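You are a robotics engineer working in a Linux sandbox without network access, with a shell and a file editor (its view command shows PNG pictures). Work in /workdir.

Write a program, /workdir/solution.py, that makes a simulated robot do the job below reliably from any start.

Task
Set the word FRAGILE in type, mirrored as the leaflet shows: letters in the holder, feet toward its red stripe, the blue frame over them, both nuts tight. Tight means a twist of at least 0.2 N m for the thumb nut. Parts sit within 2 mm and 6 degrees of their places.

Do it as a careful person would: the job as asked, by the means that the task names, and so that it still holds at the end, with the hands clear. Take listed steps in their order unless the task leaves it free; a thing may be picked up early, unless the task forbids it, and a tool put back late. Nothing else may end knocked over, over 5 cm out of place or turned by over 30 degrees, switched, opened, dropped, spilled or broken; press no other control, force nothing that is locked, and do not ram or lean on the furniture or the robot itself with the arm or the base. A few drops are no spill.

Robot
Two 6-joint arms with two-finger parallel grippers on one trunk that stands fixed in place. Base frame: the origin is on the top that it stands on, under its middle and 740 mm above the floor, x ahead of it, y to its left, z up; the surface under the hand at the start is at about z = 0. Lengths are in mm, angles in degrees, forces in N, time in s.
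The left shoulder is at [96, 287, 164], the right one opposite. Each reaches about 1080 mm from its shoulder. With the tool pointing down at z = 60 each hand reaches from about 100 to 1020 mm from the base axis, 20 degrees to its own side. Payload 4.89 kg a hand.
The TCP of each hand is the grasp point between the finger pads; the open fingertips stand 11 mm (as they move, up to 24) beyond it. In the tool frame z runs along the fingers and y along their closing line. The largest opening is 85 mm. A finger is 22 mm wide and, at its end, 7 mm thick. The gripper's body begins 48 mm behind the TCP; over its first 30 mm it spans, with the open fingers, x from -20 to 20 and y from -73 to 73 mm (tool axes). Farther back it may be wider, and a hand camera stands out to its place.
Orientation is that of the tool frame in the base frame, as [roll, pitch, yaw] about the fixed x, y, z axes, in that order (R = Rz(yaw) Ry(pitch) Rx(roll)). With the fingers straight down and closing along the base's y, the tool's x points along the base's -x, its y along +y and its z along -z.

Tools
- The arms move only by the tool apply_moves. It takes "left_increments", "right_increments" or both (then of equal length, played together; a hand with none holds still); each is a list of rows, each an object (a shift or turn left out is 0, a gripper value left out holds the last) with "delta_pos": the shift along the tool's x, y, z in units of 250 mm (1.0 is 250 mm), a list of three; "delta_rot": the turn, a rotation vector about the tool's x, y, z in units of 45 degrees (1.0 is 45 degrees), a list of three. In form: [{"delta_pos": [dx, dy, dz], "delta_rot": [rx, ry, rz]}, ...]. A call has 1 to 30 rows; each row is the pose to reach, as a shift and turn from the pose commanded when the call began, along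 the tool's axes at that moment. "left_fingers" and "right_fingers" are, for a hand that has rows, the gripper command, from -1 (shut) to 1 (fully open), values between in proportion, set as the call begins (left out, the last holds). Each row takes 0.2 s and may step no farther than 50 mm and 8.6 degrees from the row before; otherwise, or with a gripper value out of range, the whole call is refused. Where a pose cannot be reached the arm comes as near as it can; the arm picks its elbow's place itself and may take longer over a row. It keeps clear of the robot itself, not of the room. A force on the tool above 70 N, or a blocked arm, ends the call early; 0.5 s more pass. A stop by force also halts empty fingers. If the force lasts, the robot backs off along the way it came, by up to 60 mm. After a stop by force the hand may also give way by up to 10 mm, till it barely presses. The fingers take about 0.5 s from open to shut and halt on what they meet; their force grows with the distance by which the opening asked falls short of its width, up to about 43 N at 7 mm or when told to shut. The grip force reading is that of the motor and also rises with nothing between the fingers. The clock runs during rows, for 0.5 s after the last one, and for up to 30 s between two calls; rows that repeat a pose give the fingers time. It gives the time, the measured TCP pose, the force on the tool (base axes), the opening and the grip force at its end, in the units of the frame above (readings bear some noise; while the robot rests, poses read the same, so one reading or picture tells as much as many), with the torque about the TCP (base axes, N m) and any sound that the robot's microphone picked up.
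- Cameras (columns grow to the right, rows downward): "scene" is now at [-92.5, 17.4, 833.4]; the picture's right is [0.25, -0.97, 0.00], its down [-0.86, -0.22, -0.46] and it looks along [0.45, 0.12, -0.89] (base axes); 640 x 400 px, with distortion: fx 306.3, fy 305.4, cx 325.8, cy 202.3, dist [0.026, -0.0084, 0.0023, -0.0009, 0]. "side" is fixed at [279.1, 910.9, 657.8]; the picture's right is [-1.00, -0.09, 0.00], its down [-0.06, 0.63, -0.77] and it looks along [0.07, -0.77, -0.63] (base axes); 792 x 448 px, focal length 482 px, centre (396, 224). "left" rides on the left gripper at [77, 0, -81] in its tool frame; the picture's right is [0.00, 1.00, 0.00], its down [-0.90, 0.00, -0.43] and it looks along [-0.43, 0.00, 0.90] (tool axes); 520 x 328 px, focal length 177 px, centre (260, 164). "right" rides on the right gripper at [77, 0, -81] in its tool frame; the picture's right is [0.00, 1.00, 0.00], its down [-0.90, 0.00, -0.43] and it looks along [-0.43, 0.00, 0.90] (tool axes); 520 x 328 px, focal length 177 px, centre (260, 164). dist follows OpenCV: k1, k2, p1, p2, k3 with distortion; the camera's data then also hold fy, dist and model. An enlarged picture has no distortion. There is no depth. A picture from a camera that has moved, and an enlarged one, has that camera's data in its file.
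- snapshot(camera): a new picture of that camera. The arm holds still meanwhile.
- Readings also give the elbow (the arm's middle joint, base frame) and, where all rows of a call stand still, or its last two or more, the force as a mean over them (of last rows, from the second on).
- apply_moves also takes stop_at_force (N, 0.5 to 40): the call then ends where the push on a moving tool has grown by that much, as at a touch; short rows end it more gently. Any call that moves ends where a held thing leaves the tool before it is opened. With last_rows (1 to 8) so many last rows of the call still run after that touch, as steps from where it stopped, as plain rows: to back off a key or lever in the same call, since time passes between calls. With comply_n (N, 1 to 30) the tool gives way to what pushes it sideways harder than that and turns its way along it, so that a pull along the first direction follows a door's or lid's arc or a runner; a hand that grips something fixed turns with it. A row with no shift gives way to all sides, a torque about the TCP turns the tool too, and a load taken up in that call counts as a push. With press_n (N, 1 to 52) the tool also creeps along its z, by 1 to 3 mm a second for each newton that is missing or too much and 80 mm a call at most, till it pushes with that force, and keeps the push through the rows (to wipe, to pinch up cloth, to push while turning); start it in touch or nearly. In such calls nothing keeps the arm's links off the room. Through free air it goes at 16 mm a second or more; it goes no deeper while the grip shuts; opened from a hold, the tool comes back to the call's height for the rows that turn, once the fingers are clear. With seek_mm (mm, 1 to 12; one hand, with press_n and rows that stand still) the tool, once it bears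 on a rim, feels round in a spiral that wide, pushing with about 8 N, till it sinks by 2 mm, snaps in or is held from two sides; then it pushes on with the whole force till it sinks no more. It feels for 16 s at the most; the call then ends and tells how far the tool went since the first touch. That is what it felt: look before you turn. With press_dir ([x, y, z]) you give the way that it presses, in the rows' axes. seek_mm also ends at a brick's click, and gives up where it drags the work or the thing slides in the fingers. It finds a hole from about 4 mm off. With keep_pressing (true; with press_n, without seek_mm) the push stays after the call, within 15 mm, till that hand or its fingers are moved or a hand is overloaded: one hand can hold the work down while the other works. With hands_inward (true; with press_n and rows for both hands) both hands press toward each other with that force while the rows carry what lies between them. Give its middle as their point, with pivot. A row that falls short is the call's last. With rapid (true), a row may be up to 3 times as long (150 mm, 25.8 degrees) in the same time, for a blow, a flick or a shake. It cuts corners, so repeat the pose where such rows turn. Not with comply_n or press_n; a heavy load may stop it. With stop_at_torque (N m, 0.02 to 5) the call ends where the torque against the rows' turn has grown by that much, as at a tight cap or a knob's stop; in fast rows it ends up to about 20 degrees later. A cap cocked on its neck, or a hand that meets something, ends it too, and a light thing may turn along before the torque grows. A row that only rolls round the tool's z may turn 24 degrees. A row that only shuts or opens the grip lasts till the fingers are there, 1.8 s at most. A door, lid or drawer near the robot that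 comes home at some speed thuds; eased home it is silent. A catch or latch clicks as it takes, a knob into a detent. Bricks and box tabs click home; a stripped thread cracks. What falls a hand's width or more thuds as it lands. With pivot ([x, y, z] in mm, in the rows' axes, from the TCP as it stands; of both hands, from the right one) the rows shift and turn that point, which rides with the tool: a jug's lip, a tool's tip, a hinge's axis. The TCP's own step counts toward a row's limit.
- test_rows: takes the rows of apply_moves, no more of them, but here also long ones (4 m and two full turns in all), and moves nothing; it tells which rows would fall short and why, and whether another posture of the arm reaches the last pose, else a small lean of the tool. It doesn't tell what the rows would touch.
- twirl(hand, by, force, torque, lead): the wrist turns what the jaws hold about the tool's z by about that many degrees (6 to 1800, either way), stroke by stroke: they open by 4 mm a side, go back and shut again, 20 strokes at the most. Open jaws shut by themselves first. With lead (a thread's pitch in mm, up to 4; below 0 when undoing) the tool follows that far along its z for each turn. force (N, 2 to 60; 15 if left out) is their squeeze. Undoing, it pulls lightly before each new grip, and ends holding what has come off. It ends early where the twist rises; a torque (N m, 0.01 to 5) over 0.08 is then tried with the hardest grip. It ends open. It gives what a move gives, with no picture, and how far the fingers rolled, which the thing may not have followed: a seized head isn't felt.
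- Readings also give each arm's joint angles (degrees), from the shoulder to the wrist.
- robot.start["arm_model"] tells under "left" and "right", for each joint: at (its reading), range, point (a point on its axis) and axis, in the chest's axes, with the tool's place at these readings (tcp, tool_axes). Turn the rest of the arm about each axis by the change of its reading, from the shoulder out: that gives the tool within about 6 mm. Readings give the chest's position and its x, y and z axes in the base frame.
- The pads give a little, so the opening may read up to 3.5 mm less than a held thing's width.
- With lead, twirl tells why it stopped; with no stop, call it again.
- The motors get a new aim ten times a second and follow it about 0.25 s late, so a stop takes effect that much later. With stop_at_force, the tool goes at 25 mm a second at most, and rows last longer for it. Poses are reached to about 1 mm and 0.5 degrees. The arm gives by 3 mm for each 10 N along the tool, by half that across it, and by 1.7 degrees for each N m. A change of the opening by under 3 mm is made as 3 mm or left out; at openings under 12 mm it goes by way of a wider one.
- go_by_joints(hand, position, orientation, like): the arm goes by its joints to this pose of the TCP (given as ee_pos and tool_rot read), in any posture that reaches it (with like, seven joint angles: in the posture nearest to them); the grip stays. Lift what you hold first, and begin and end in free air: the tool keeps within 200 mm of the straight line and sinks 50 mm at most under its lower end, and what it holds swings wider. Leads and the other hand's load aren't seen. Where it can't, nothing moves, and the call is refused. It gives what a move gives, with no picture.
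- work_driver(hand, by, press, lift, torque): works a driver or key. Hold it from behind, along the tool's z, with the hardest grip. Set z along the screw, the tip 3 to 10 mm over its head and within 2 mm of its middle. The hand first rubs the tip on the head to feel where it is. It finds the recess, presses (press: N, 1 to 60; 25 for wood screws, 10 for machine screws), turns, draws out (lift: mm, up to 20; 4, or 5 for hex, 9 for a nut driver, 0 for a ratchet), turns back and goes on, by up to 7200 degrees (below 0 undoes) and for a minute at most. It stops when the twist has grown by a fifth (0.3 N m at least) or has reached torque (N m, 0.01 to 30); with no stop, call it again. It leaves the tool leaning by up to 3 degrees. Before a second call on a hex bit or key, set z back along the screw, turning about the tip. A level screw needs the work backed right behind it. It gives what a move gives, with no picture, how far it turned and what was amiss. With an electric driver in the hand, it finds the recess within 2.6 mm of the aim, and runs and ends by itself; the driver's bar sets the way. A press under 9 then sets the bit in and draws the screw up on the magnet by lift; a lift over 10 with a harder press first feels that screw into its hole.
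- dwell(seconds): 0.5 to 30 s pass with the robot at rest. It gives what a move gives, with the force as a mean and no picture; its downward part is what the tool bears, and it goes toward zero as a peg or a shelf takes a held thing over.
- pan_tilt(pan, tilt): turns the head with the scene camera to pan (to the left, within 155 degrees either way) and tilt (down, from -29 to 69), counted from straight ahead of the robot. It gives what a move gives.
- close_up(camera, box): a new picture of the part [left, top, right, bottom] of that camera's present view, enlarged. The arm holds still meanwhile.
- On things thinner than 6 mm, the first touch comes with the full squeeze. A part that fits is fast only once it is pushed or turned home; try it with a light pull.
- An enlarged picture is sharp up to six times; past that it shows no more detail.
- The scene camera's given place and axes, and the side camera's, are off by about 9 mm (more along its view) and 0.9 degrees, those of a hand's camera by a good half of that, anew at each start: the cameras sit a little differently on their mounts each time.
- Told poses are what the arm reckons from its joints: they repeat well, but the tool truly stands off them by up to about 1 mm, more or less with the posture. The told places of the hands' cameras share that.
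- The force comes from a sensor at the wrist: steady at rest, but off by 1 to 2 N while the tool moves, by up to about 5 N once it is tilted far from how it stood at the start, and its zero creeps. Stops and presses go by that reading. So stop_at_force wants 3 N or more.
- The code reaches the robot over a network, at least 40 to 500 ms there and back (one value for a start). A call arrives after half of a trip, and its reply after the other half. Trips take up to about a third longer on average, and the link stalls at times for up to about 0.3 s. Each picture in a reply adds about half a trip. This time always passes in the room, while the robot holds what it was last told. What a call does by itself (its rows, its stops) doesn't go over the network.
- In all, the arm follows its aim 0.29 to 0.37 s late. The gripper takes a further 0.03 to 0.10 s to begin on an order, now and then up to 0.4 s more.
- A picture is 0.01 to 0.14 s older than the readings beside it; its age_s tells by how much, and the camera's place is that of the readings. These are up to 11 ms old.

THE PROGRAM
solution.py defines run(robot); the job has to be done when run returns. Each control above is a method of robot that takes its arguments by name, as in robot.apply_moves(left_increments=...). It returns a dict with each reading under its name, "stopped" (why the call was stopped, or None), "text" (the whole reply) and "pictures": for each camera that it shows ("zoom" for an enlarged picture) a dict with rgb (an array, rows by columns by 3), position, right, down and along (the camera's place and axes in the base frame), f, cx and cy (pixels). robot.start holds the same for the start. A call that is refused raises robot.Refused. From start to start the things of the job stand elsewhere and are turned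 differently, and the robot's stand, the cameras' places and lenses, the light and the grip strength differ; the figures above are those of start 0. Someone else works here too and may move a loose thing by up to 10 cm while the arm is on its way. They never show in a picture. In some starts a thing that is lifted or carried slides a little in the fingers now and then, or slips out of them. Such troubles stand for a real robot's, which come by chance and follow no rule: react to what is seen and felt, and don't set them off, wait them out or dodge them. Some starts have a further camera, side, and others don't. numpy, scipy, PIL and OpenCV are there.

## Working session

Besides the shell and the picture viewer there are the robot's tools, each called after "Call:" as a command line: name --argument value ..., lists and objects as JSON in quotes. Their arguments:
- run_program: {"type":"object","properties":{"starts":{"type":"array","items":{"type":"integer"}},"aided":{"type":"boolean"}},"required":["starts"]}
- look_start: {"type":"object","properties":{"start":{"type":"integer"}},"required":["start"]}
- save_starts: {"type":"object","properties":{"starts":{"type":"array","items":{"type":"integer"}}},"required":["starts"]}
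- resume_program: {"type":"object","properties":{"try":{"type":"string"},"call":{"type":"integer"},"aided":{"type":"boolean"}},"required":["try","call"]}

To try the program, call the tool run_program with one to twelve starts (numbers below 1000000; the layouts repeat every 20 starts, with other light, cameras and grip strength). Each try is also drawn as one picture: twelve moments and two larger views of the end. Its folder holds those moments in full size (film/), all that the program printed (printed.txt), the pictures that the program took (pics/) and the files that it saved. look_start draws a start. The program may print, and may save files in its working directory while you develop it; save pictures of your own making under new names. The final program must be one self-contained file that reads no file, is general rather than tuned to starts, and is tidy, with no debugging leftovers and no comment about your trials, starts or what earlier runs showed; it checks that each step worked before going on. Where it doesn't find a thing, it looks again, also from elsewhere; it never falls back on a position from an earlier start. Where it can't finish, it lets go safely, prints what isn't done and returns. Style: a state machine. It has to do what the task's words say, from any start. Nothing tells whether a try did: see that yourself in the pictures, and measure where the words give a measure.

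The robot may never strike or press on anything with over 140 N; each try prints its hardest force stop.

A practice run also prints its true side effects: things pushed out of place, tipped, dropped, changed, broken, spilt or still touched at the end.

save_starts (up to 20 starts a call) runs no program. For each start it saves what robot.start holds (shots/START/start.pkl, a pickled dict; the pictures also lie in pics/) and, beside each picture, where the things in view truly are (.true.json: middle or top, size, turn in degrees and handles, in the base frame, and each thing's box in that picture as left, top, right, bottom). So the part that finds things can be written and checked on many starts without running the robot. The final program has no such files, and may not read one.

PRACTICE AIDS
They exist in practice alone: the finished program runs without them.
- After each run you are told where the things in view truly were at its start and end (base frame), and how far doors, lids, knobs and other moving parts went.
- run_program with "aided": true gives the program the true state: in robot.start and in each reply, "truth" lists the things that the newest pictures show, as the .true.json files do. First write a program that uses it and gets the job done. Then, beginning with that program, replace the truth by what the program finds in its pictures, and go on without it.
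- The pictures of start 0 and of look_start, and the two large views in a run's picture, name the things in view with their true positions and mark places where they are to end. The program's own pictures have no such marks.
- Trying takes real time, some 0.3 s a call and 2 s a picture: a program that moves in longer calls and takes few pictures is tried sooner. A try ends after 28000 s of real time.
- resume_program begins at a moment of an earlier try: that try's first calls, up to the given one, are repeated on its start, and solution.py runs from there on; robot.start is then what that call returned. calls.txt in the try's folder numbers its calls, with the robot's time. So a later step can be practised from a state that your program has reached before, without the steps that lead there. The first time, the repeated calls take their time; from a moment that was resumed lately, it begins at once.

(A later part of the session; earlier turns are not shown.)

```bash
cd /workdir; cat dev/parts/00_head.py dev/parts/10_poses.py dev/parts/20_camera.py dev/parts/30_shapes.py
```

```text
"""Sets FRAGILE in the type holder, lays the frame over it and tightens both thumb nuts.

Lengths are in mm, angles in degrees, and poses are 4 x 4 matrices in the base frame.
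"""
import copy
import itertools
from dataclasses import dataclass, replace
from enum import Enum

import cv2
import numpy as np
from scipy import ndimage
from scipy.spatial import ConvexHull
from scipy.spatial.transform import Rotation

WORD = 'FRAGILE'
X, Y, Z = np.eye(3)
inv = np.linalg.inv


class Setback(Exception):
    """A step didn't work."""


# ---------------------------------------------------------------- poses

def length(v):
    return np.linalg.norm(v, axis=-1)


def unit(v):
    return v / np.maximum(length(v), 1e-12)[..., None]


def cross(a, b):
    return np.array([a[1] * b[2] - a[2] * b[1], a[2] * b[0] - a[0] * b[2], a[0] * b[1] - a[1] * b[0]])


def shift(x=0.0, y=0.0, z=0.0):
    pose = np.eye(4)
    pose[:3, 3] = x, y, z
    return pose


def twist(step):
    """The pose of a shift (first three values) and a rotation vector (last three)."""
    pose = shift(*step[:3])
    pose[:3, :3] = cv2.Rodrigues(np.radians(step[3:]))[0]
    return pose


def untwist(pose):
    return np.r_[pose[:3, 3], Rotation.from_matrix(pose[:3, :3]).as_rotvec(degrees=True)]


def turn(axis, degrees):
    return twist(np.r_[0, 0, 0, axis * float(degrees)])


def axes(x, z, origin):
    """The pose with this z axis and an x axis as near as may be to the one given."""
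    y = unit(cross(z, x))
    pose = shift(*origin)
    pose[:3, :3] = np.column_stack([cross(y, z), y, z])
    return pose


def moved(pose, points):
    return np.asarray(points) @ pose[:3, :3].T + pose[:3, 3]


def gap(a, b):
    """Distance and angle between two poses."""
    step = inv(a) @ b
    return length(step[:3, 3]), np.degrees(np.arccos(np.clip((np.trace(step) - 2) / 2, -1, 1)))


def angle(a, b):
    return np.degrees(np.arccos(np.clip(a @ b, -1, 1)))


def level(degrees):
    return np.array([np.cos(np.radians(degrees)), np.sin(np.radians(degrees)), 0.0])


def levelled(pose):
    """The pose laid flat on the table."""
    return axes(pose[:3, 0], Z, pose[:3, 3] * (1, 1, 0))


def raised(pose, height):
    """The pose, lifted to this height if it is lower."""
    return shift(z=max(0.0, height - pose[2, 3])) @ pose


# ---------------------------------------------------------------- cameras

def camera_pose(picture):
    return axes(np.asarray(picture['right']), unit(np.asarray(picture['along'])), picture['position'])


class Camera:
    """A camera that rides on something; `error` is how it truly sits against the place that it tells."""

    def __init__(self, robot, name, carrier, spread):
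        self.robot, self.name, self.carrier, self.spread = robot, name, carrier, spread
        picture = robot.snapshot(camera=name)['pictures'][name]
        self.size = np.array(picture['rgb'].shape[1::-1], float)
        self.focal, self.centre = picture['f'], np.array([picture['cx'], picture['cy']])
        self.mount = inv(carrier()) @ camera_pose(picture)
        self.error, self.calibrated = np.eye(4), False

    def pixels(self, points):
        local = moved(inv(self.carrier() @ self.mount @ self.error), points)
        return self.centre + self.focal * local[..., :2] / np.maximum(local[..., 2:], 1)

    def enlarge(self, pixel, zoom):
        size = self.size / np.clip(zoom, 1.01, 6)
        corner = np.clip(pixel - size / 2, 0, self.size - size - 0.01)
        reply = self.robot.close_up(camera=self.name, box=np.r_[corner, corner + size].tolist())
        picture = reply['pictures']['zoom']
        return View(picture['rgb'], camera_pose(picture), picture['f'], (picture['cx'], picture['cy']), self)

    def look(self, point, zoom):
        return self.enlarge(self.pixels(point), zoom)


class View:
    """A picture without distortion and the pose of its camera (x right, y down, z along the view)."""

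    def __init__(self, rgb, told, focal, centre, camera):
        self.told, self.focal, self.centre, self.camera = told, focal, np.asarray(centre), camera
        self.size = np.array(rgb.shape[1::-1])
        self.screens = []    # shapes, with their poses, that hide what lies behind them
        self.tones = np.log(cv2.GaussianBlur(rgb.astype(np.float32), (0, 0), 0.7) + 6)

    @property
    def pose(self):
        return self.told @ self.camera.error

    @property
    def tool(self):
        return self.told @ inv(self.camera.mount)

    @property
    def eye(self):
        return self.pose[:3, 3]

    def pixels(self, points):
        local = moved(inv(self.pose), points)
        return self.centre + self.focal * local[..., :2] / np.maximum(local[..., 2:], 1)

    def margin(self, points):
        """How far inside the picture the points lie, in pixels."""
        return (self.size / 2 - np.abs(self.pixels(points) - self.size / 2)).min(-1)

    def shows(self, points, screens=()):
        shown = self.margin(points) > 3
        for shape, pose in [*self.screens, *screens]:
            shown &= shape.strike(moved(inv(pose), self.eye), moved(inv(pose), points))[0] > 1
        return shown

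    def sample(self, points):
        """Logarithmic colours seen at a grid of points."""
        where = (self.pixels(points) - 0.5).astype(np.float32)
        return cv2.remap(self.tones, where, None, cv2.INTER_LINEAR, borderMode=cv2.BORDER_REPLICATE)

    def silhouette(self, solids):
        mask = np.zeros(self.size[::-1], np.uint8)
        for corners, _ in solids:
            cv2.fillConvexPoly(mask, cv2.convexHull(np.int32(self.pixels(corners))), 1)
        return mask > 0

    def bluish(self):
        """This view with nothing left in it but what is blue."""
        red, green, blue = np.moveaxis(np.exp(self.tones), 2, 0)
        view = copy.copy(self)
        view.tones = np.dstack([np.log(np.maximum(np.minimum(blue - 1.3 * red, blue - 1.1 * green), 0) + 12)] * 3)
        return view

    def onto(self, points, height):
        """Where the lines of sight through the points meet this height."""
        eye = self.eye
        return eye + (points - eye) * (height - eye[2]) / (points[..., 2:] - eye[2])


def grid(xs, ys, z=0.0):
    """Points with x along the first index and y along the second."""
    return np.stack(np.broadcast_arrays(np.asarray(xs, float)[:, None], np.asarray(ys, float)[None], z), -1)


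# ---------------------------------------------------------------- shapes

BRONZE, BRASS, STEEL, STUD, DIVIDER, BLUE, BLACK = range(7)
CREASES = np.array([0.6, 0.4, 0.5, 0.0, 0.2, 0.5, 0.0])    # how well an edge shows between two faces of one stuff

PITCH, FLOOR, PAD_TOP, STUD_PLACE, STUD_TOP = 24.0, 14.0, 23.0, 123.0, 40.0
PLATE_TOP, LETTER_HEIGHT, FRAME_HEIGHT, NUT_HEIGHT = 33.0, 36.0, 8.0, 13.0
BOARD_HEIGHT, RISER_HEIGHT = 6.0, 18.0    # the boards on which the parts lie, and the two risers under the frame
FRAME_TOP = PAD_TOP + FRAME_HEIGHT


def oblong(x0, x1, y0, y1):
    return [(x0, y0), (x1, y0), (x1, y1), (x0, y1)]


def ring(radius, x=0.0, sides=12):
    return [radius * level(360 * k / sides)[:2] + (x, 0) for k in range(sides)]


def prism(outline, bottom, top, stuff):
    return np.array([(x, y, z) for z in (bottom, top) for x, y in outline], float), stuff


class Shape:
    """Convex solids, each given as (corners, stuff), with points along their edges."""

    def __init__(self, solids, spacing=2.0):
        self.solids = solids
        self.corners = np.vstack([corners for corners, _ in solids])
        self.middle = (self.corners.min(0) + self.corners.max(0)) / 2
        self.stuffs = np.array([stuff for _, stuff in solids])
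        faces, samples = [], []
        for corners, _ in solids:
            planes = np.unique(np.round(ConvexHull(corners).equations, 5), axis=0)
            faces.append(planes)
            on = (np.abs(corners @ planes[:, :3].T + planes[:, 3]) < 0.01).astype(int)
            for a, b in corners[np.argwhere(np.triu(on @ on.T, 1) >= 2)]:
                count = int(round(length(b - a) / spacing + 0.15))
                samples += [np.r_[a + (b - a) * (k + 0.5) / count, (b - a) / count] for k in range(count)]
        self.planes = np.array([np.resize(planes, (max(map(len, faces)), 4)) for planes in faces])
        self.points, self.steps = np.hsplit(np.array(samples), 2)

    def boxes(self, pose, radius=0.0):
        """Its solids as blocks for a Room."""
        return [(pose @ shift(*(corners.max(0) + corners.min(0)) / 2), np.ptp(corners, axis=0) / 2, radius)
                for corners, stuff in self.solids if stuff != BLACK]

    def placed(self, pose):
        return [(moved(pose, corners), stuff) for corners, stuff in self.solids]

    def strike(self, eye, targets):
        """Where rays from the eye through the targets first meet it: share of the way, stuff and normal."""
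        normals = self.planes[..., :3].astype(np.float32)
        rate = ((targets - eye).astype(np.float32) @ normals.reshape(-1, 3).T).reshape(-1, *normals.shape[:2])
        share = -(normals @ eye + self.planes[..., 3]).astype(np.float32) / np.where(rate == 0, 1e-9, rate)
        entries = np.where(rate < 0, share, 0)
        entry = entries.max(2)
        entry[(entry > np.where(rate < 0, 9, share).min(2)) | (entry <= 0)] = 9
        rays, solid = np.arange(len(targets)), entry.argmin(1)
        share = entry[rays, solid]
        return share, np.where(share < 9, self.stuffs[solid], -1), normals[solid, entries[rays, solid].argmax(1)]

    def outline(self, pose, view, screens=()):
        """Edge points that show in the view, their steps along the edge, and their weights."""
        eye = moved(inv(pose), view.eye)
        inside = view.shows(moved(pose, self.points), screens)
        points, steps = self.points[inside], self.steps[inside]
        aside = np.cross(steps, unit(points - eye))
        (near, stuff, normal), (near2, stuff2, normal2) = (
            self.strike(eye, points + side * unit(aside)) for side in (-0.12, 0.12))
        distance = length(points - eye)
        crease = ((normal * normal2).sum(1) < 0.8) | (np.abs(near - near2) * distance > 3)
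        weights = np.where(stuff != stuff2, 1, crease * CREASES[stuff]) * length(aside)
        weights *= np.abs(np.minimum(near, near2) - 1) * distance < 1.2
        return points[weights > 0.1], steps[weights > 0.1], weights[weights > 0.1]


STEM, MIDDLE_STEM = oblong(4, 8, -10, 10), oblong(-2, 2, -10, 10)
TOP_BAR, MIDDLE_BAR, FOOT_BAR = oblong(-8, 8, 6, 10), oblong(-5, 8, -2, 2), oblong(-8, 8, -10, -6)
BOWL = [oblong(-4, 8, 6, 10), oblong(-4, 8, -2, 2), [(-4, 10), (-8, 7), (-8, 1), (-4, -2)]]
GLYPHS = {    # mirrored, as they stand on the type
    'F': [STEM, TOP_BAR, MIDDLE_BAR],
    'R': [STEM, *BOWL, [(-4.2, -2), (-0.3, -2), (-4, -10), (-8, -10)]],
    'A': [[(-8, -10), (-2, 10), (2, 10), (-4, -10)], [(8, -10), (2, 10), (-2, 10), (4, -10)], oblong(-4, 4, -6, -2)],
    'G': [oblong(-7, 4, 6, 10), [(4, 10), (8, 6.5), (8, -6.5), (4, -10)], oblong(-4, 4, -10, -6),
          [(-4, -10), (-8, -7), (-8, 1), (-4, 1)], oblong(-5, 0, -2.2, 1)],
    'I': [MIDDLE_STEM],
    'L': [STEM, FOOT_BAR],
    'E': [STEM, TOP_BAR, MIDDLE_BAR, FOOT_BAR],
    'P': [STEM, *BOWL],
    'T': [MIDDLE_STEM, TOP_BAR],
}
TYPE_BODY = [prism(oblong(-10.3, 10.3, -17.7, 17.7), 0, 8, BRONZE),
             prism(oblong(-10.3, 10.3, -12.4, 12.4), 8, 31, BRONZE),
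             prism(oblong(-9.5, 9.5, -11.6, 11.6), 31, PLATE_TOP, BRASS)]
SHAPES = {name: Shape(TYPE_BODY + [prism(stroke, PLATE_TOP, LETTER_HEIGHT, BLACK) for stroke in strokes])
          for name, strokes in GLYPHS.items()}
SHAPES['letter'] = Shape(TYPE_BODY)
SHAPES['nut'] = Shape([prism(ring(13), 4, NUT_HEIGHT, BRASS), prism(ring(7), 0, 4, BRASS),
                       prism(ring(3.2), -0.05, NUT_HEIGHT + 0.05, BLACK)])


def frame_solids():
    """The frame, with x along it. The dark lower rim of its window, which hardly shows, is cut back."""
    def section(inner, outer):
        return (outer, 0), (outer, FRAME_HEIGHT), (inner, FRAME_HEIGHT), (inner, 1), (inner + 1.5, 0)

    solids = []
    for s in (-1, 1):
        solids.append((np.array([(x, s * y, z) for x in (-136, 136) for y, z in section(13.5, 23.9)]), BLUE))
        solids.append((np.array([(s * x, y, z) for y in (-18, 18) for x, z in section(84.9, 136)]), BLUE))
        solids.append(prism(ring(3.8, s * STUD_PLACE), -0.05, FRAME_HEIGHT + 0.05, BLACK))
    return solids


def stud_solid(x, bottom, sides):
    sections = ((3, bottom), (3, STUD_TOP - 1), (2.1, STUD_TOP))
    return np.array([(*spot, z) for radius, z in sections for spot in ring(radius, x, sides)]), STUD


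def holder_solids():
    """The holder: x runs along it and its red stripe is on the side toward -y."""
    solids = [prism(oblong(-139.1, 139.1, -26.9, 26.9), 0, FLOOR, STEEL)]
    for s in (-1, 1):
        solids.append(prism(oblong(s * 111.2, s * 134.5, -21.8, 21.8), FLOOR, PAD_TOP, STEEL))
        rail = ((18.25, FLOOR), (25.4, FLOOR), (25.4, 21.3), (19.3, 21.3), (18.25, 18.3))
        solids.append((np.array([(x, s * y, z) for x in (-83.9, 83.9) for y, z in rail]), STEEL))
        solids.append(stud_solid(s * STUD_PLACE, PAD_TOP, 8))
    for k in range(len(WORD) + 1):
        roof = ((-1.2, FLOOR), (1.2, FLOOR), (1.2, 17.4), (0, 20.3), (-1.2, 17.4))
        solids.append((np.array([((k - 3.5) * PITCH + x, y, z) for y in (-19, 19) for x, z in roof]), DIVIDER))
    return solids


SHAPES['frame'] = Shape(frame_solids(), 3.0)
SHAPES['holder'] = Shape(holder_solids(), 3.5)
SHAPES['stud'] = Shape([(stud_solid(0, FRAME_TOP, 12)[0] - FRAME_TOP * Z, STUD)], 0.8)    # the end above the frame


def finger_reach(opening):
    """How far the fingertips stand beyond the TCP."""
    return 11.1 + 0.96 * (np.sqrt(57.15 ** 2 - (opening / 2 - 4.9) ** 2) - 43.04)


def finger_pads(opening):
    """The two pads in the tool frame."""
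    tip = finger_reach(opening)
    face = [(s * x, tip - back) for s in (-1, 1) for x, back in ((11.1, 37.5), (11.1, 3.7), (8, 0))]
    return Shape([(np.array([(x, s * (opening / 2 + y), z) for x, z in face for y in layer]), stuff)
                  for s in (-1, 1) for layer, stuff in (((0.1, 1.3), BLACK), ((1.3, 6.4), STEEL))], 1.5)


def finger_screen(opening):
    """All of the hand that its camera sees, drawn generously, in the tool frame."""
    tip, half = finger_reach(opening), opening / 2
    pad = [(11.7, half - 0.4, half + 7, tip + 0.5), (11.7, half - 0.4, half + 12, tip - 12),
           (11.7, half - 0.4, half + 16, tip - 39)]
    links = [(20, half + 3, half + 13, tip - 38), (20, half - 1, half + 36, tip - 46), (20, 0, 73, -75)]
    return Shape([(np.array([(x * wide, s * y, z) for wide, *ys, z in sections for x in (-1, 1) for y in ys]), BLACK)
                  for s in (-1, 1) for sections in (pad, links)], 9)
```

```bash
cd /workdir; cat dev/parts/32_match.py dev/parts/33_recognise.py dev/parts/34_overview.py
```

```text
# ---------------------------------------------------------------- matching shapes to pictures

LEVEL = (5, 5, 0.01, 0.01, 0.01, 3)    # the spread of something that lies flat on the table
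FIXED = (0.001,) * 6


def edge_offsets(view, points, steps, reach):
    """For edge points in the base frame: the picture's normals, the nearest good edge along them and its strength."""
    pixels = view.pixels(points)
    along = unit(view.pixels(points + 0.05 * steps) - pixels)
    normals = along[:, ::-1] * (1, -1)
    scale = view.focal / moved(inv(view.pose), points)[:, 2]
    span = np.maximum(reach * scale, 1.5)
    offsets = np.arange(-np.ceil(span.max()) - 1, np.ceil(span.max()) + 1.1, 0.5)
    line = pixels[:, None] + normals[:, None] * offsets[:, None] - 0.5
    profile = sum(cv2.remap(view.tones, (line + side * along[:, None]).astype(np.float32), None, cv2.INTER_LINEAR,
                            borderMode=cv2.BORDER_REPLICATE) for side in (-1.5, 0, 1.5)) / 3
    slope = length(np.exp(profile[:, 2:]) - np.exp(profile[:, :-2]))
    before, here, after = slope[:, :-2], slope[:, 1:-1], slope[:, 2:]
    peaks = offsets[2:-2] + 0.25 * np.clip((before - after) / np.minimum(before - 2 * here + after, -1e-6), -1, 1)
    contrast = length(profile[:, 3:-1] - profile[:, 1:-3])
    strength = contrast ** 2 / (contrast ** 2 + 0.05 ** 2) * (here > before) * (here >= after)
    merit = strength * contrast ** 0.25 * np.exp(-0.5 * (peaks / (0.6 * span[:, None])) ** 2)
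    rows, best = np.arange(len(points)), merit.argmax(1)
    offset = peaks[rows, best]
    return normals, pixels + normals * offset[:, None], offset / scale, strength[rows, best] * (np.abs(offset) < span)


@dataclass(eq=False)
class Fit:
    pose: np.ndarray
    share: float       # of the edges that should show, the share that does
    evidence: float    # the length of edges that show, less a charge for those that don't


def fit(shape, pose, views, spread, reaches=(2.5, 1.5, 1.0, 0.7), basis=np.eye(4), camera=None, screens=()):
    """Moves a shape onto the edges in the views.

    `spread` is how far it may be off along and about the axes of `basis`. A camera, if given, is corrected as well.
    """
    pivot = np.array(basis)
    pivot[:3, 3] = moved(pose, shape.middle)
    start, state = pose, np.zeros(12)
    mounted = untwist(camera.error) if camera else np.zeros(6)
    stiffness = 1 / np.r_[spread, camera.spread if camera else [1e-4] * 6] ** 2
    state[6:], outlines = mounted, []
    for count, reach in enumerate(reaches):
        if count % 2 == 0:
            outlines = [(view, *shape.outline(pose, view, screens)) for view in views]
            outlines = [outline for outline in outlines if len(outline[1]) > 3]
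        if not outlines:
            return Fit(pose, 0.0, 0.0)
        slopes, misses, weights = [], [], []
        for view, points, steps, weight in outlines:
            points, eye = moved(pose, points), view.pose
            normals, _, offset, strength = edge_offsets(view, points, steps @ pose[:3, :3].T, reach)
            seen = moved(inv(eye), points)
            push = np.c_[normals, -(normals * seen[:, :2]).sum(1) / seen[:, 2]]
            local = push @ eye[:3, :3].T @ pivot[:3, :3]
            arm = (points - moved(pose, shape.middle)) @ pivot[:3, :3]
            slopes.append(np.c_[local, np.radians(np.cross(arm, local)), -push, -np.radians(np.cross(seen, push))])
            misses.append(offset)
            weights.append(weight * strength)
        slopes, misses, weights = np.vstack(slopes), np.concatenate(misses), np.concatenate(weights)
        step = np.zeros(12)
        for tolerance in (0.8, 0.5, 0.3, 0.3):
            trust = 2 * weights / (1 + ((misses - slopes @ step) / (tolerance * reach)) ** 2)
            step = np.linalg.solve(slopes.T * trust @ slopes + np.diag(stiffness),
                                   slopes.T * trust @ misses - stiffness * state)
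        state += step
        pose = pivot @ twist(state[:6]) @ inv(pivot) @ start
        if camera:
            camera.error = twist(state[6:])
    shown = (weights * np.exp(-0.5 * ((misses - slopes @ step) / 0.45) ** 2)).sum()
    expected = sum(outline[3].sum() for outline in outlines)
    return Fit(pose, shown / expected, (shown - 0.35 * expected) / len(outlines))


class Patch:
    """A view laid onto a level square, with maps of how clearly edges run there in each of twelve directions."""

    def __init__(self, view, centre, half, scale):
        self.view, self.centre, self.half, self.scale = view, centre, half, scale
        span = np.arange(-half, half, 1 / scale)
        points = grid(span, span) + centre
        self.tones = view.sample(points)
        dx, dy = np.gradient(cv2.GaussianBlur(self.tones, (0, 0), 0.8), axis=(0, 1))
        total = (dx * dx + dy * dy).sum(2)
        facing = ((dx * dx - dy * dy) + 2j * dx * dy).sum(2) / (total + 1e-9)
        clear = total / (total + 0.06 ** 2) * (view.margin(points) > 2)
        maps = [clear * np.maximum(-(facing * np.exp(-2j * np.pi * k / 12)).real, 0) ** 3 for k in range(12)]
        self.maps = [edges - 0.6 * cv2.blur(edges, (15, 15)) - 0.08 for edges in maps]

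    def cells(self, points):
        return ((self.view.onto(points, self.centre[2]) - self.centre)[:, :2] + self.half) * self.scale

    def scores(self, shape, poses, reach, screens=()):
        """Slides a shape over the patch from each of the poses; gives how well it matches and the poses reached."""
        side = int(reach * self.scale)
        maps = np.pad(np.array(self.maps, np.float32), ((0, 0), (side, side), (side, side)))
        windows = np.lib.stride_tricks.sliding_window_view(maps, (2 * side + 1,) * 2, (1, 2))
        results = []
        for pose in poses:
            points, steps, weights = shape.outline(pose, self.view, screens)
            cells = self.cells(moved(pose, points))
            along = self.cells(moved(pose, points + steps)) - cells
            ways = np.round(np.arctan2(along[:, 1], along[:, 0]) * 12 / np.pi).astype(int) % 12
            i, j = np.clip(np.round(cells).astype(int), 0, len(self.tones) - 1).T
            scores = np.tensordot(weights.astype(np.float32), windows[ways, i, j], 1)
            best = np.array(np.unravel_index(scores.argmax(), scores.shape))
            results.append((scores.max(), shift(*(best - side) / self.scale) @ pose))
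        return tuple(map(np.array, zip(*results)))

    def slide(self, shape, poses, reach, screens=()):
        """The poses reached by sliding, the best first."""
        scores, poses = self.scores(shape, poses, reach, screens)
        return poses[np.argsort(-scores)]


def locate(shape, pose, view, reach, turns=(0,), spread=(4, 4, 1, 0.3, 0.3, 2), screens=()):
    """Finds a long shape in one view within reach of a pose."""
    patch = Patch(view, moved(pose, shape.middle), 160 + reach, 1.2)
    for radius, ways in ((reach, turns), (4, (-1, -0.5, 0, 0.5, 1))):
        pose = patch.slide(shape, [pose @ turn(Z, way) for way in ways], radius, screens)[0]
    return fit(shape, pose, [view], spread, (2, 1.5, 1, 0.7), screens=screens)


def calibrate(view, opening):
    """Finds how a hand camera truly sits from where it sees the finger pads; gives the share that matched."""
    camera, pads = view.camera, finger_pads(opening)
    view.told, view.screens, camera.error = camera.mount, [], np.eye(4)
    poses = [shift(z=z) @ turn(Z, roll) for z in range(-30, 31, 2) for roll in (-1, 0, 1)]
    results = []
    for pose in Patch(view, pads.middle, 100, 2).slide(pads, poses, 28)[:30]:
        camera.error = inv(pose @ camera.mount) @ camera.mount
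        found = fit(pads, np.eye(4), [view], FIXED, (2.5, 2, 1.5, 1.5, 1, 1, 0.7, 0.5), camera=camera)
        results.append((found.share, camera.error))
    share, camera.error = max(results, key=lambda result: result[0])
    return share


def stripe_redness(pose, views):
    """How red the holder's side toward -y is, or None if no view shows that side."""
    points = moved(pose, grid(range(-80, 81, 8), [0]) + [0, -27, 6])
    tones = []
    for view in views:
        showing = (view.margin(points) > 3) & (unit(view.eye - points) @ -pose[:3, 1] > 0.12)
        tones += list(view.sample(points)[showing])
    return np.median(np.array(tones) @ [1, -1, 0]) if len(tones) > 3 else None


# ---------------------------------------------------------------- telling the small parts

LOOSE, FLAT = (4, 4, 2.5, 5, 5, 5), (4, 4, 0.6, 0.2, 0.2, 5)
INK = (1, 0, -0.7)
FACE_POINTS = grid(np.arange(-9, 9.1, 0.5), np.arange(-11, 11.1, 0.5), PLATE_TOP)


@dataclass(eq=False)
class Sighting:
    kind: str    # a key of SHAPES; 'letter' is one whose face can't be read
    pose: np.ndarray
    share: float
    evidence: float
    inspected: bool = False    # by a hand camera
    stray: bool = False        # whether it has fallen on the holder

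    @property
    def middle(self):
        return moved(self.pose, SHAPES[self.kind].middle)


def resting(shape, pose, spot):
    """A shape in this attitude with its middle over a spot and its lowest corner level with it."""
    return shift(*(spot - moved(pose, shape.middle))[:2], spot[2] - moved(pose, shape.corners)[:, 2].min()) @ pose


def tilted(pose, pivot, most, step):
    """The pose, and the poses that come of tilting it every way about a point."""
    span = np.arange(-most, most + 1, step)
    return [shift(*pivot) @ twist(np.r_[0, 0, 0, x, y, 0]) @ shift(*-pivot) @ pose
            for x in span for y in span if np.hypot(x, y) <= most + 0.3 * step]


def lustre(tones):
    """High on the bronze of a letter's face, low on its black stroke."""
    return np.float32(tones @ INK)


def face_matches(view, spot, reach):
    """Letters standing near a spot whose faces match the view, as (score, name, pose), the best first."""
    scale, half, height, matches = 1.25, 24, 34.5, {}
    span = np.arange(-reach - half / scale, reach + half / scale, 1 / scale)
    for yaw in range(0, 360, 10):
        place = shift(*spot) @ turn(Z, yaw)
        seen = lustre(view.sample(moved(place, grid(span, span, height))))
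        sight = moved(inv(place), view.eye) - height * Z

        def drawn(outlines, bottom, top):
            canvas = np.zeros((8 * half + 4,) * 2, np.float32)
            for outline in outlines:
                spots = np.vstack([outline + (height - z) * sight[:2] / sight[2] for z in (bottom, top)])
                cv2.fillConvexPoly(canvas, cv2.convexHull(np.int32(4 * (spots[:, ::-1] * scale + half) + 2)), 1)
            return cv2.resize(canvas, (2 * half + 1,) * 2, interpolation=cv2.INTER_AREA)

        body = np.maximum(drawn([oblong(-9, 9, -11, 11)], 20, PLATE_TOP), drawn([oblong(-8, 8, -10, 10)], 34, 36))
        mean, square = (cv2.matchTemplate(power, body, cv2.TM_CCORR) / body.sum() for power in (seen, seen * seen))
        deviation = np.sqrt(np.maximum(square - mean * mean, 0.005))
        for name, strokes in GLYPHS.items():
            face = drawn(strokes, PLATE_TOP, LETTER_HEIGHT)
            darker = mean - cv2.matchTemplate(seen, face, cv2.TM_CCORR) / face.sum()
            scores = darker / deviation / np.sqrt(body.sum() / face.sum() - 1)
            i, j = np.unravel_index(scores.argmax(), scores.shape)
            if scores[i, j] > matches.get((name, yaw // 90), (-1,))[0]:
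                matches[name, yaw // 90] = float(scores[i, j]), name, place @ shift(span[i + half], span[j + half])
    return sorted(matches.values(), key=lambda match: -match[0])


def read_face(pose, view):
    """The letter on the face of a piece of type as (score, lead over the next best, name, pose), or None."""
    eye, points = moved(inv(pose), view.eye), FACE_POINTS.reshape(-1, 3)
    if angle(unit(eye - PLATE_TOP * Z), Z) > 62 or view.shows(moved(pose, points)).mean() < 0.95:
        return None
    seen = lustre(view.sample(moved(pose, FACE_POINTS))).ravel()
    readings = []
    for name, way in itertools.product(GLYPHS, (0, 180)):
        if name != 'I' or not way:
            stuff = SHAPES[name].strike(moved(turn(Z, way), eye), moved(turn(Z, way), points))[1]
            face = cv2.GaussianBlur(np.float32(stuff != BLACK).reshape(FACE_POINTS.shape[:2]), (0, 0), 1)
            readings.append((np.corrcoef(face.ravel(), seen)[0, 1], name, pose @ turn(Z, way)))
    (score, name, pose), (second, _, _) = sorted(readings, key=lambda reading: -reading[0])[:2]
    return score, score - second, name, pose


def tint(sighting, view):
    """Warmth and yellowness of the metal of a part, as the view shows it."""
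    shape, eye = SHAPES[sighting.kind], moved(inv(sighting.pose), view.eye)
    points = shape.middle + 0.8 * (shape.points - shape.middle)
    points = moved(sighting.pose, points[shape.strike(eye, points)[1] != BLACK])
    red, green, blue = view.sample(points[None])[0].T
    return np.median(red - blue), np.percentile(green - blue, 30)


def flattened(shape, pose, eye):
    """Poses in which a part would rest flat on the table or a board and look much the same from the eye."""
    up = max((side * axis for axis in pose[:3, :3].T for side in (-1, 1)), key=lambda axis: axis[2])
    if angle(up, Z) > 28:
        return []
    corners = moved(pose, shape.corners)
    top = moved(pose, shape.middle) + up * np.ptp(corners @ up) / 2
    pose = shift(*top) @ turn(unit(cross(up, Z)), angle(up, Z)) @ shift(*-top) @ pose
    lowest = moved(pose, shape.corners)[:, 2].min()
    return [shift(*(eye - top) * (height - lowest) / (eye - top)[2]) @ pose
            for height in (0, BOARD_HEIGHT) if abs(height - lowest) < 12]


def examine(kind, pose, views, screens=()):
    """Fits a part to the views, taking it to rest flat unless it fits clearly better at a tilt."""
    shape, reaches = SHAPES[kind], (2, 1.5, 1, 0.7)
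    free = fit(shape, pose, views, LOOSE, reaches, screens=screens)
    free.evidence = 0.92 * free.evidence - 3
    fits = [free] + [fit(shape, flat, views, FLAT, reaches, screens=screens)
                     for flat in flattened(shape, free.pose, views[-1].eye)]
    best = max(fits, key=lambda found: found.evidence)
    return Sighting(kind, best.pose, best.share, best.evidence)


def best_of(sightings, count=1):
    return sorted(filter(None, sightings), key=lambda sighting: -sighting.evidence)[:count]


def retilted(sighting, patch, pivot):
    """The best fit of a part among all tilts about one of its points."""
    poses = patch.slide(SHAPES[sighting.kind], tilted(sighting.pose, moved(sighting.pose, pivot), 20, 5), 2)
    return best_of([sighting] + [examine(sighting.kind, pose, [patch.view]) for pose in poses[:2]])[0]


def named(sighting, view):
    """A sighting of a letter under the name that its face bears, or None if that can't be read."""
    score, lead, name, pose = read_face(sighting.pose, view) or (0, 0, None, None)
    if score < 0.75 or lead < 0.04:
        return None
    return sighting if name == sighting.kind and gap(pose, sighting.pose)[1] < 90 else examine(name, pose, [view])


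def recognise(view, spot, reach, taken=()):
    """The letter or nut that rests within reach of a spot and apart from the places taken, or None."""
    patch = Patch(view, spot + 17 * Z, reach + 40, 2)

    def tried(guesses):
        sightings = [examine(kind, pose, [view]) for kind, pose in guesses]
        return [found for found in sightings if all(length((found.middle - place)[:2]) > 17 for place in taken)]

    def lying(kind, attitudes, count):
        poses = [resting(SHAPES[kind], attitude, spot) for attitude in attitudes]
        return tried((kind, pose) for pose in patch.slide(SHAPES[kind], poses, reach)[:count])

    standing = tried((name, pose) for score, name, pose in face_matches(view, spot, reach)[:8] if score > 0.5)
    letters = best_of(named(retilted(found, patch, LETTER_HEIGHT * Z), view) for found in best_of(standing))
    if letters and letters[0].share > 0.62:
        return letters[0]
    attitudes = [turn(Z, 15), turn(X, 180), *tilted(np.eye(4), np.zeros(3), 45, 15)]
    nuts = lying('nut', attitudes + [turn(level(way), 90) for way in range(0, 360, 15)], 5)
    for found in best_of(nuts, len(nuts)):
        least_share = 0.6 if tint(found, view)[1] > 0.6 else 0.8    # glare can take the yellow out of a nut
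        if found.evidence > 15 and found.share > least_share:
            return found
    fallen = [found for attitude in (turn(Y, 90), turn(Y, 74), turn(Y, 106), turn(X, 101), turn(X, 180))
              for found in lying('letter', [turn(Z, yaw) @ attitude for yaw in range(0, 360, 10)], 3)]
    fallen = [retilted(found, patch, SHAPES['letter'].middle) for found in best_of(fallen, 2) if found.share > 0.45]
    letters += [named(found, view) or found for found in fallen if tint(found, view)[0] > 0.28]
    return next((found for found in best_of(letters) if found.share > 0.6 and found.evidence > 45), None)


def find_tumbled(kind, views, centre, screens):
    """The best fit to two or more views of a letter or nut that lies near a point in any attitude at all."""
    shape = SHAPES[kind]
    attitudes = [turn(Z, heading) @ turn(Y, tilt) @ turn(Z, spin) @ shift(*-shape.middle)
                 for tilt in range(0, 181, 15)
                 for heading in np.linspace(0, 360, int(24 * np.sin(np.radians(tilt))) + 1, endpoint=False)
                 for spin in range(0, 1 if kind == 'nut' else 180, 15)]
    poses = [shift(*centre) @ attitude for attitude in attitudes]
    scores, slid = zip(*(Patch(view, centre, 55, 1.3).scores(shape, poses, 14) for view in views))
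    fits = []
    for k in np.argsort(-np.sum(scores, 0))[:30]:
        sights = [unit(moved(each[k], shape.middle) - view.eye) for each, view in zip(slid, views)]
        aside = np.array([np.eye(3) - np.outer(sight, sight) for sight in sights])
        middle = np.linalg.lstsq(np.vstack(aside), np.hstack([a @ view.eye for a, view in zip(aside, views)]))[0]
        fits.append(fit(shape, shift(*middle) @ attitudes[k], views, (4, 4, 4, 9, 9, 9), (3, 2.5, 2, 1.5, 1, 0.7),
                        screens=screens))
    best = best_of(fits)[0]
    return Sighting(kind, best.pose, best.share, best.evidence)


def fit_part(kind, pose, views, spread, basis=np.eye(4)):
    """Fits a part; the frame goes by its colour first, so that it doesn't catch on the edges of other things."""
    if kind != 'frame':
        return fit(SHAPES[kind], pose, views, spread, basis=basis)
    pose = fit(SHAPES[kind], pose, [view.bluish() for view in views], spread, (5, 4, 3, 2, 1.5, 1.5), basis).pose
    return fit(SHAPES[kind], pose, views, spread, (1.3, 1, 0.7, 0.7), basis)


def best_fit(fits):
    return max(fits, key=lambda found: found.share)


def find_frame(pose, view, reach):
    """The frame within reach of a pose: lying much as expected, or else at any height and tilt."""
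    shape, spread = SHAPES['frame'], (5, 5, 6, 4, 4, 2)
    patch = Patch(view.bluish(), moved(pose, shape.middle), 160 + reach, 1.2)
    near = patch.slide(shape, [pose @ turn(Z, way) for way in range(-8, 9, 2)], reach)[0]
    found = best_fit(fit_part('frame', near, [view], each) for each in (spread, (2, 2, 0.7, 1, 0.3, 1)))
    if found.share > 0.65:
        return found
    guesses = [levelled(pose) @ twist(np.r_[0, 0, height, roll, pitch, 0])
               for height in range(4, 60, 13) for roll in range(-60, 61, 15) for pitch in (-16, -8, 0, 8, 16)]
    fits = [found] + [fit_part('frame', guess, [view], spread) for guess in patch.slide(shape, guesses, 25)[:14]]
    return fit_part('frame', best_of(fits)[0].pose, [view], spread)


def refit(part, views, reach, screens=()):
    """A part looked for anew within reach of its pose in the last view and fitted to all of them, or None."""
    shape, view = SHAPES[part.kind], views[-1]
    if part.kind == 'frame':
        pose = find_frame(part.pose, view, reach).pose
    else:
        pose = Patch(view, part.middle, reach + 40, 2).slide(shape, [part.pose], reach, screens)[0]
        pose = examine(part.kind, pose, views, screens).pose
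    lowest = moved(pose, shape.corners)[:, 2].min()
    rise = BOARD_HEIGHT * (lowest > BOARD_HEIGHT / 2) - lowest
    if abs(rise) < 2.5 or lowest < 0:
        pose = shift(*(view.eye - part.middle) * rise / (view.eye - part.middle)[2]) @ pose
    found = fit(shape, pose, [view], (2, 2, 0.01, 0.01, 0.01, 1), (1.5, 1, 0.7), screens=screens)
    return replace(part, pose=found.pose, share=found.share, evidence=found.evidence) if found.share > 0.45 else None


def in_fingers(kind, grip, view):
    """Fits a part that was taken with this grip, though it may since have slid down or swung between the pads."""
    shape, tool = SHAPES[kind], view.tool
    drops = {'frame': (0, 4), 'nut': range(0, 9, 2)}.get(kind, range(0, 19, 2))
    firm, slack = (1.5, 0.25, 1.5, 0.4, 0.4, 0.4), (3, 0.4, 3, 0.5, 3, 0.5)
    slid = best_fit(fit_part(kind, shift(z=-drop) @ tool @ inv(grip), [view], firm, tool) for drop in drops)
    if slid.share > (0.65 if kind == 'frame' else 0.84):
        return slid
    swings = [shift(z=-drop) @ tool @ shift(z=18) @ turn(Y, way) @ shift(z=-18) @ inv(grip)
              for drop in drops[::2] for way in (0, *np.outer((3, 7, *range(12, 85, 8)), (-1, 1)).flat)]
    patch = Patch(view, moved(slid.pose, shape.middle), np.ptp(shape.corners) / 2 + 40, 2)
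    swung = best_fit(fit_part(kind, pose, [view], slack, tool) for pose in patch.slide(shape, swings, 12)[:6])
    return swung if swung.share > slid.share + 0.06 else slid


# ---------------------------------------------------------------- the table from above

class Overview:
    """Views laid side by side onto the table top, sorted by colour."""
    STEP = 2.0
    POINTS = grid(np.arange(-40, 720, STEP), np.arange(-560, 680, STEP))

    def __init__(self, views):
        self.views = views
        margins = np.array([view.margin(self.POINTS[::4, ::4]) for view in views]).repeat(4, 1).repeat(4, 2)
        self.source, seen = margins.argmax(0), margins.max(0) > 8
        tones = np.zeros(self.POINTS.shape, np.float32)
        for k, view in enumerate(views):
            own = self.source == k
            for box in ndimage.find_objects(own.astype(int)):
                tones[box][own[box]] = view.sample(self.POINTS[box])[own[box]]
        red, green, blue = np.moveaxis(cv2.GaussianBlur(tones, (0, 0), 0.8), 2, 0)
        table = seen & (red - green < np.percentile((red - green)[seen], 45))
        warmth, yellow = (tint - np.median(tint[table]) for tint in (red - green, green - blue))
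        self.blue = seen & (yellow < -0.33) & (warmth < 0.05)
        self.warm = seen & (warmth > 0.1) & (warmth + yellow > 0.22)
        self.pale = seen & (warmth > 0.08) & ~self.warm
        self.table = seen & (np.abs(warmth) <= 0.08) & (np.abs(yellow) < 0.15)
        shade = cv2.morphologyEx(np.where(seen, blue, 0), cv2.MORPH_BLACKHAT, self.disc(64))
        self.spots = np.minimum(shade, 1.2) * cv2.dilate(np.uint8(self.warm), self.disc(10))

    def disc(self, width):
        return cv2.getStructuringElement(cv2.MORPH_ELLIPSE, (int(width / self.STEP) | 1,) * 2)

    def opened(self, mask, width):
        return cv2.morphologyEx(np.uint8(mask), cv2.MORPH_OPEN, np.ones((int(width / self.STEP) | 1,) * 2)) > 0

    def cell(self, points):
        cells = np.round((np.asarray(points)[..., :2] - self.POINTS[0, 0, :2]) / self.STEP).astype(int)
        return tuple(np.moveaxis(np.clip(cells, 0, np.array(self.source.shape) - 1), -1, 0))

    def view_of(self, point):
        return self.views[self.source[self.cell(point)]]

    def covered(self, corners, grow):
        """The part of the table that a convex thing hides."""
        feet = self.view_of(corners.mean(0)).onto(corners, 0)
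        hull = cv2.convexHull(np.int32((feet[:, :2] - self.POINTS[0, 0, :2])[:, ::-1] / self.STEP))
        return cv2.dilate(cv2.fillConvexPoly(np.zeros(self.source.shape, np.uint8), hull, 1), self.disc(2 * grow)) > 0

    def candidates(self, hidden):
        """Places where a small part may lie, the likeliest first."""
        blots = cv2.morphologyEx(self.spots * ~hidden, cv2.MORPH_OPEN, self.disc(10))
        strength = cv2.GaussianBlur(blots, (0, 0), 9 / self.STEP)
        peaks = (strength == cv2.dilate(strength, self.disc(24))) & (strength > 0.12)
        return self.POINTS[peaks][np.argsort(-strength[peaks])]

    def best_place(self, mask, boxes, yaws, height):
        """Where weighted boxes (weight, x0, x1, y0, y1) gather the most of a mask: the score and the pose."""
        step, side = 4.0, 380
        middle = self.POINTS.mean((0, 1))
        coarse = cv2.blur(np.float32(mask), (3, 3))
        best = -np.inf, None
        for yaw in yaws:
            corner = shift(*middle) @ turn(Z, yaw) @ shift(-step * side / 2, -step * side / 2)
            onto = np.c_[corner[:2, :2] * step, corner[:2, 3] - self.POINTS[0, 0, :2]][::-1, [1, 0, 2]] / self.STEP
            turned = cv2.warpAffine(coarse, onto, (side, side), flags=cv2.INTER_LINEAR | cv2.WARP_INVERSE_MAP)
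            score = sum(weight * np.roll(cv2.blur(turned, (round((y1 - y0) / step) | 1, round((x1 - x0) / step) | 1)),
                                         (-round((x0 + x1) / 2 / step), -round((y0 + y1) / 2 / step)), (0, 1))
                        for weight, x0, x1, y0, y1 in boxes)
            if score.max() > best[0]:
                best = score.max(), corner @ shift(*step * np.array(np.unravel_index(score.argmax(), score.shape)))
        score, pose = best
        pose[:2, 3] = self.view_of(pose[:3, 3]).onto(pose[:3, 3], height)[:2]
        return score, pose

    def bar(self, mask, half_length, half_width, height):
        """The place of a long thing that lies free."""
        boxes = [(1, -half_length, half_length, -half_width, half_width)]
        for s in (-1, 1):
            boxes.append((-0.35, -half_length, half_length, *sorted((s * (half_width + 6), s * (half_width + 26)))))
            boxes.append((-0.1, *sorted((s * (half_length + 2), s * (half_length + 18))), -half_width, half_width))
        return self.best_place(mask, boxes, range(0, 180, 3), height)

    def leaflet(self):
        """The middle of the leaflet's foot, with x pointing behind it."""
        boxes = [(1, 0, 40, -205, 205), (-0.8, -36, -4, -205, 205),
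                 (-0.15, 0, 40, 225, 255), (-0.15, 0, 40, -255, -225)]
        return self.best_place(self.pale, boxes, range(-40, 41, 2), 0)
```

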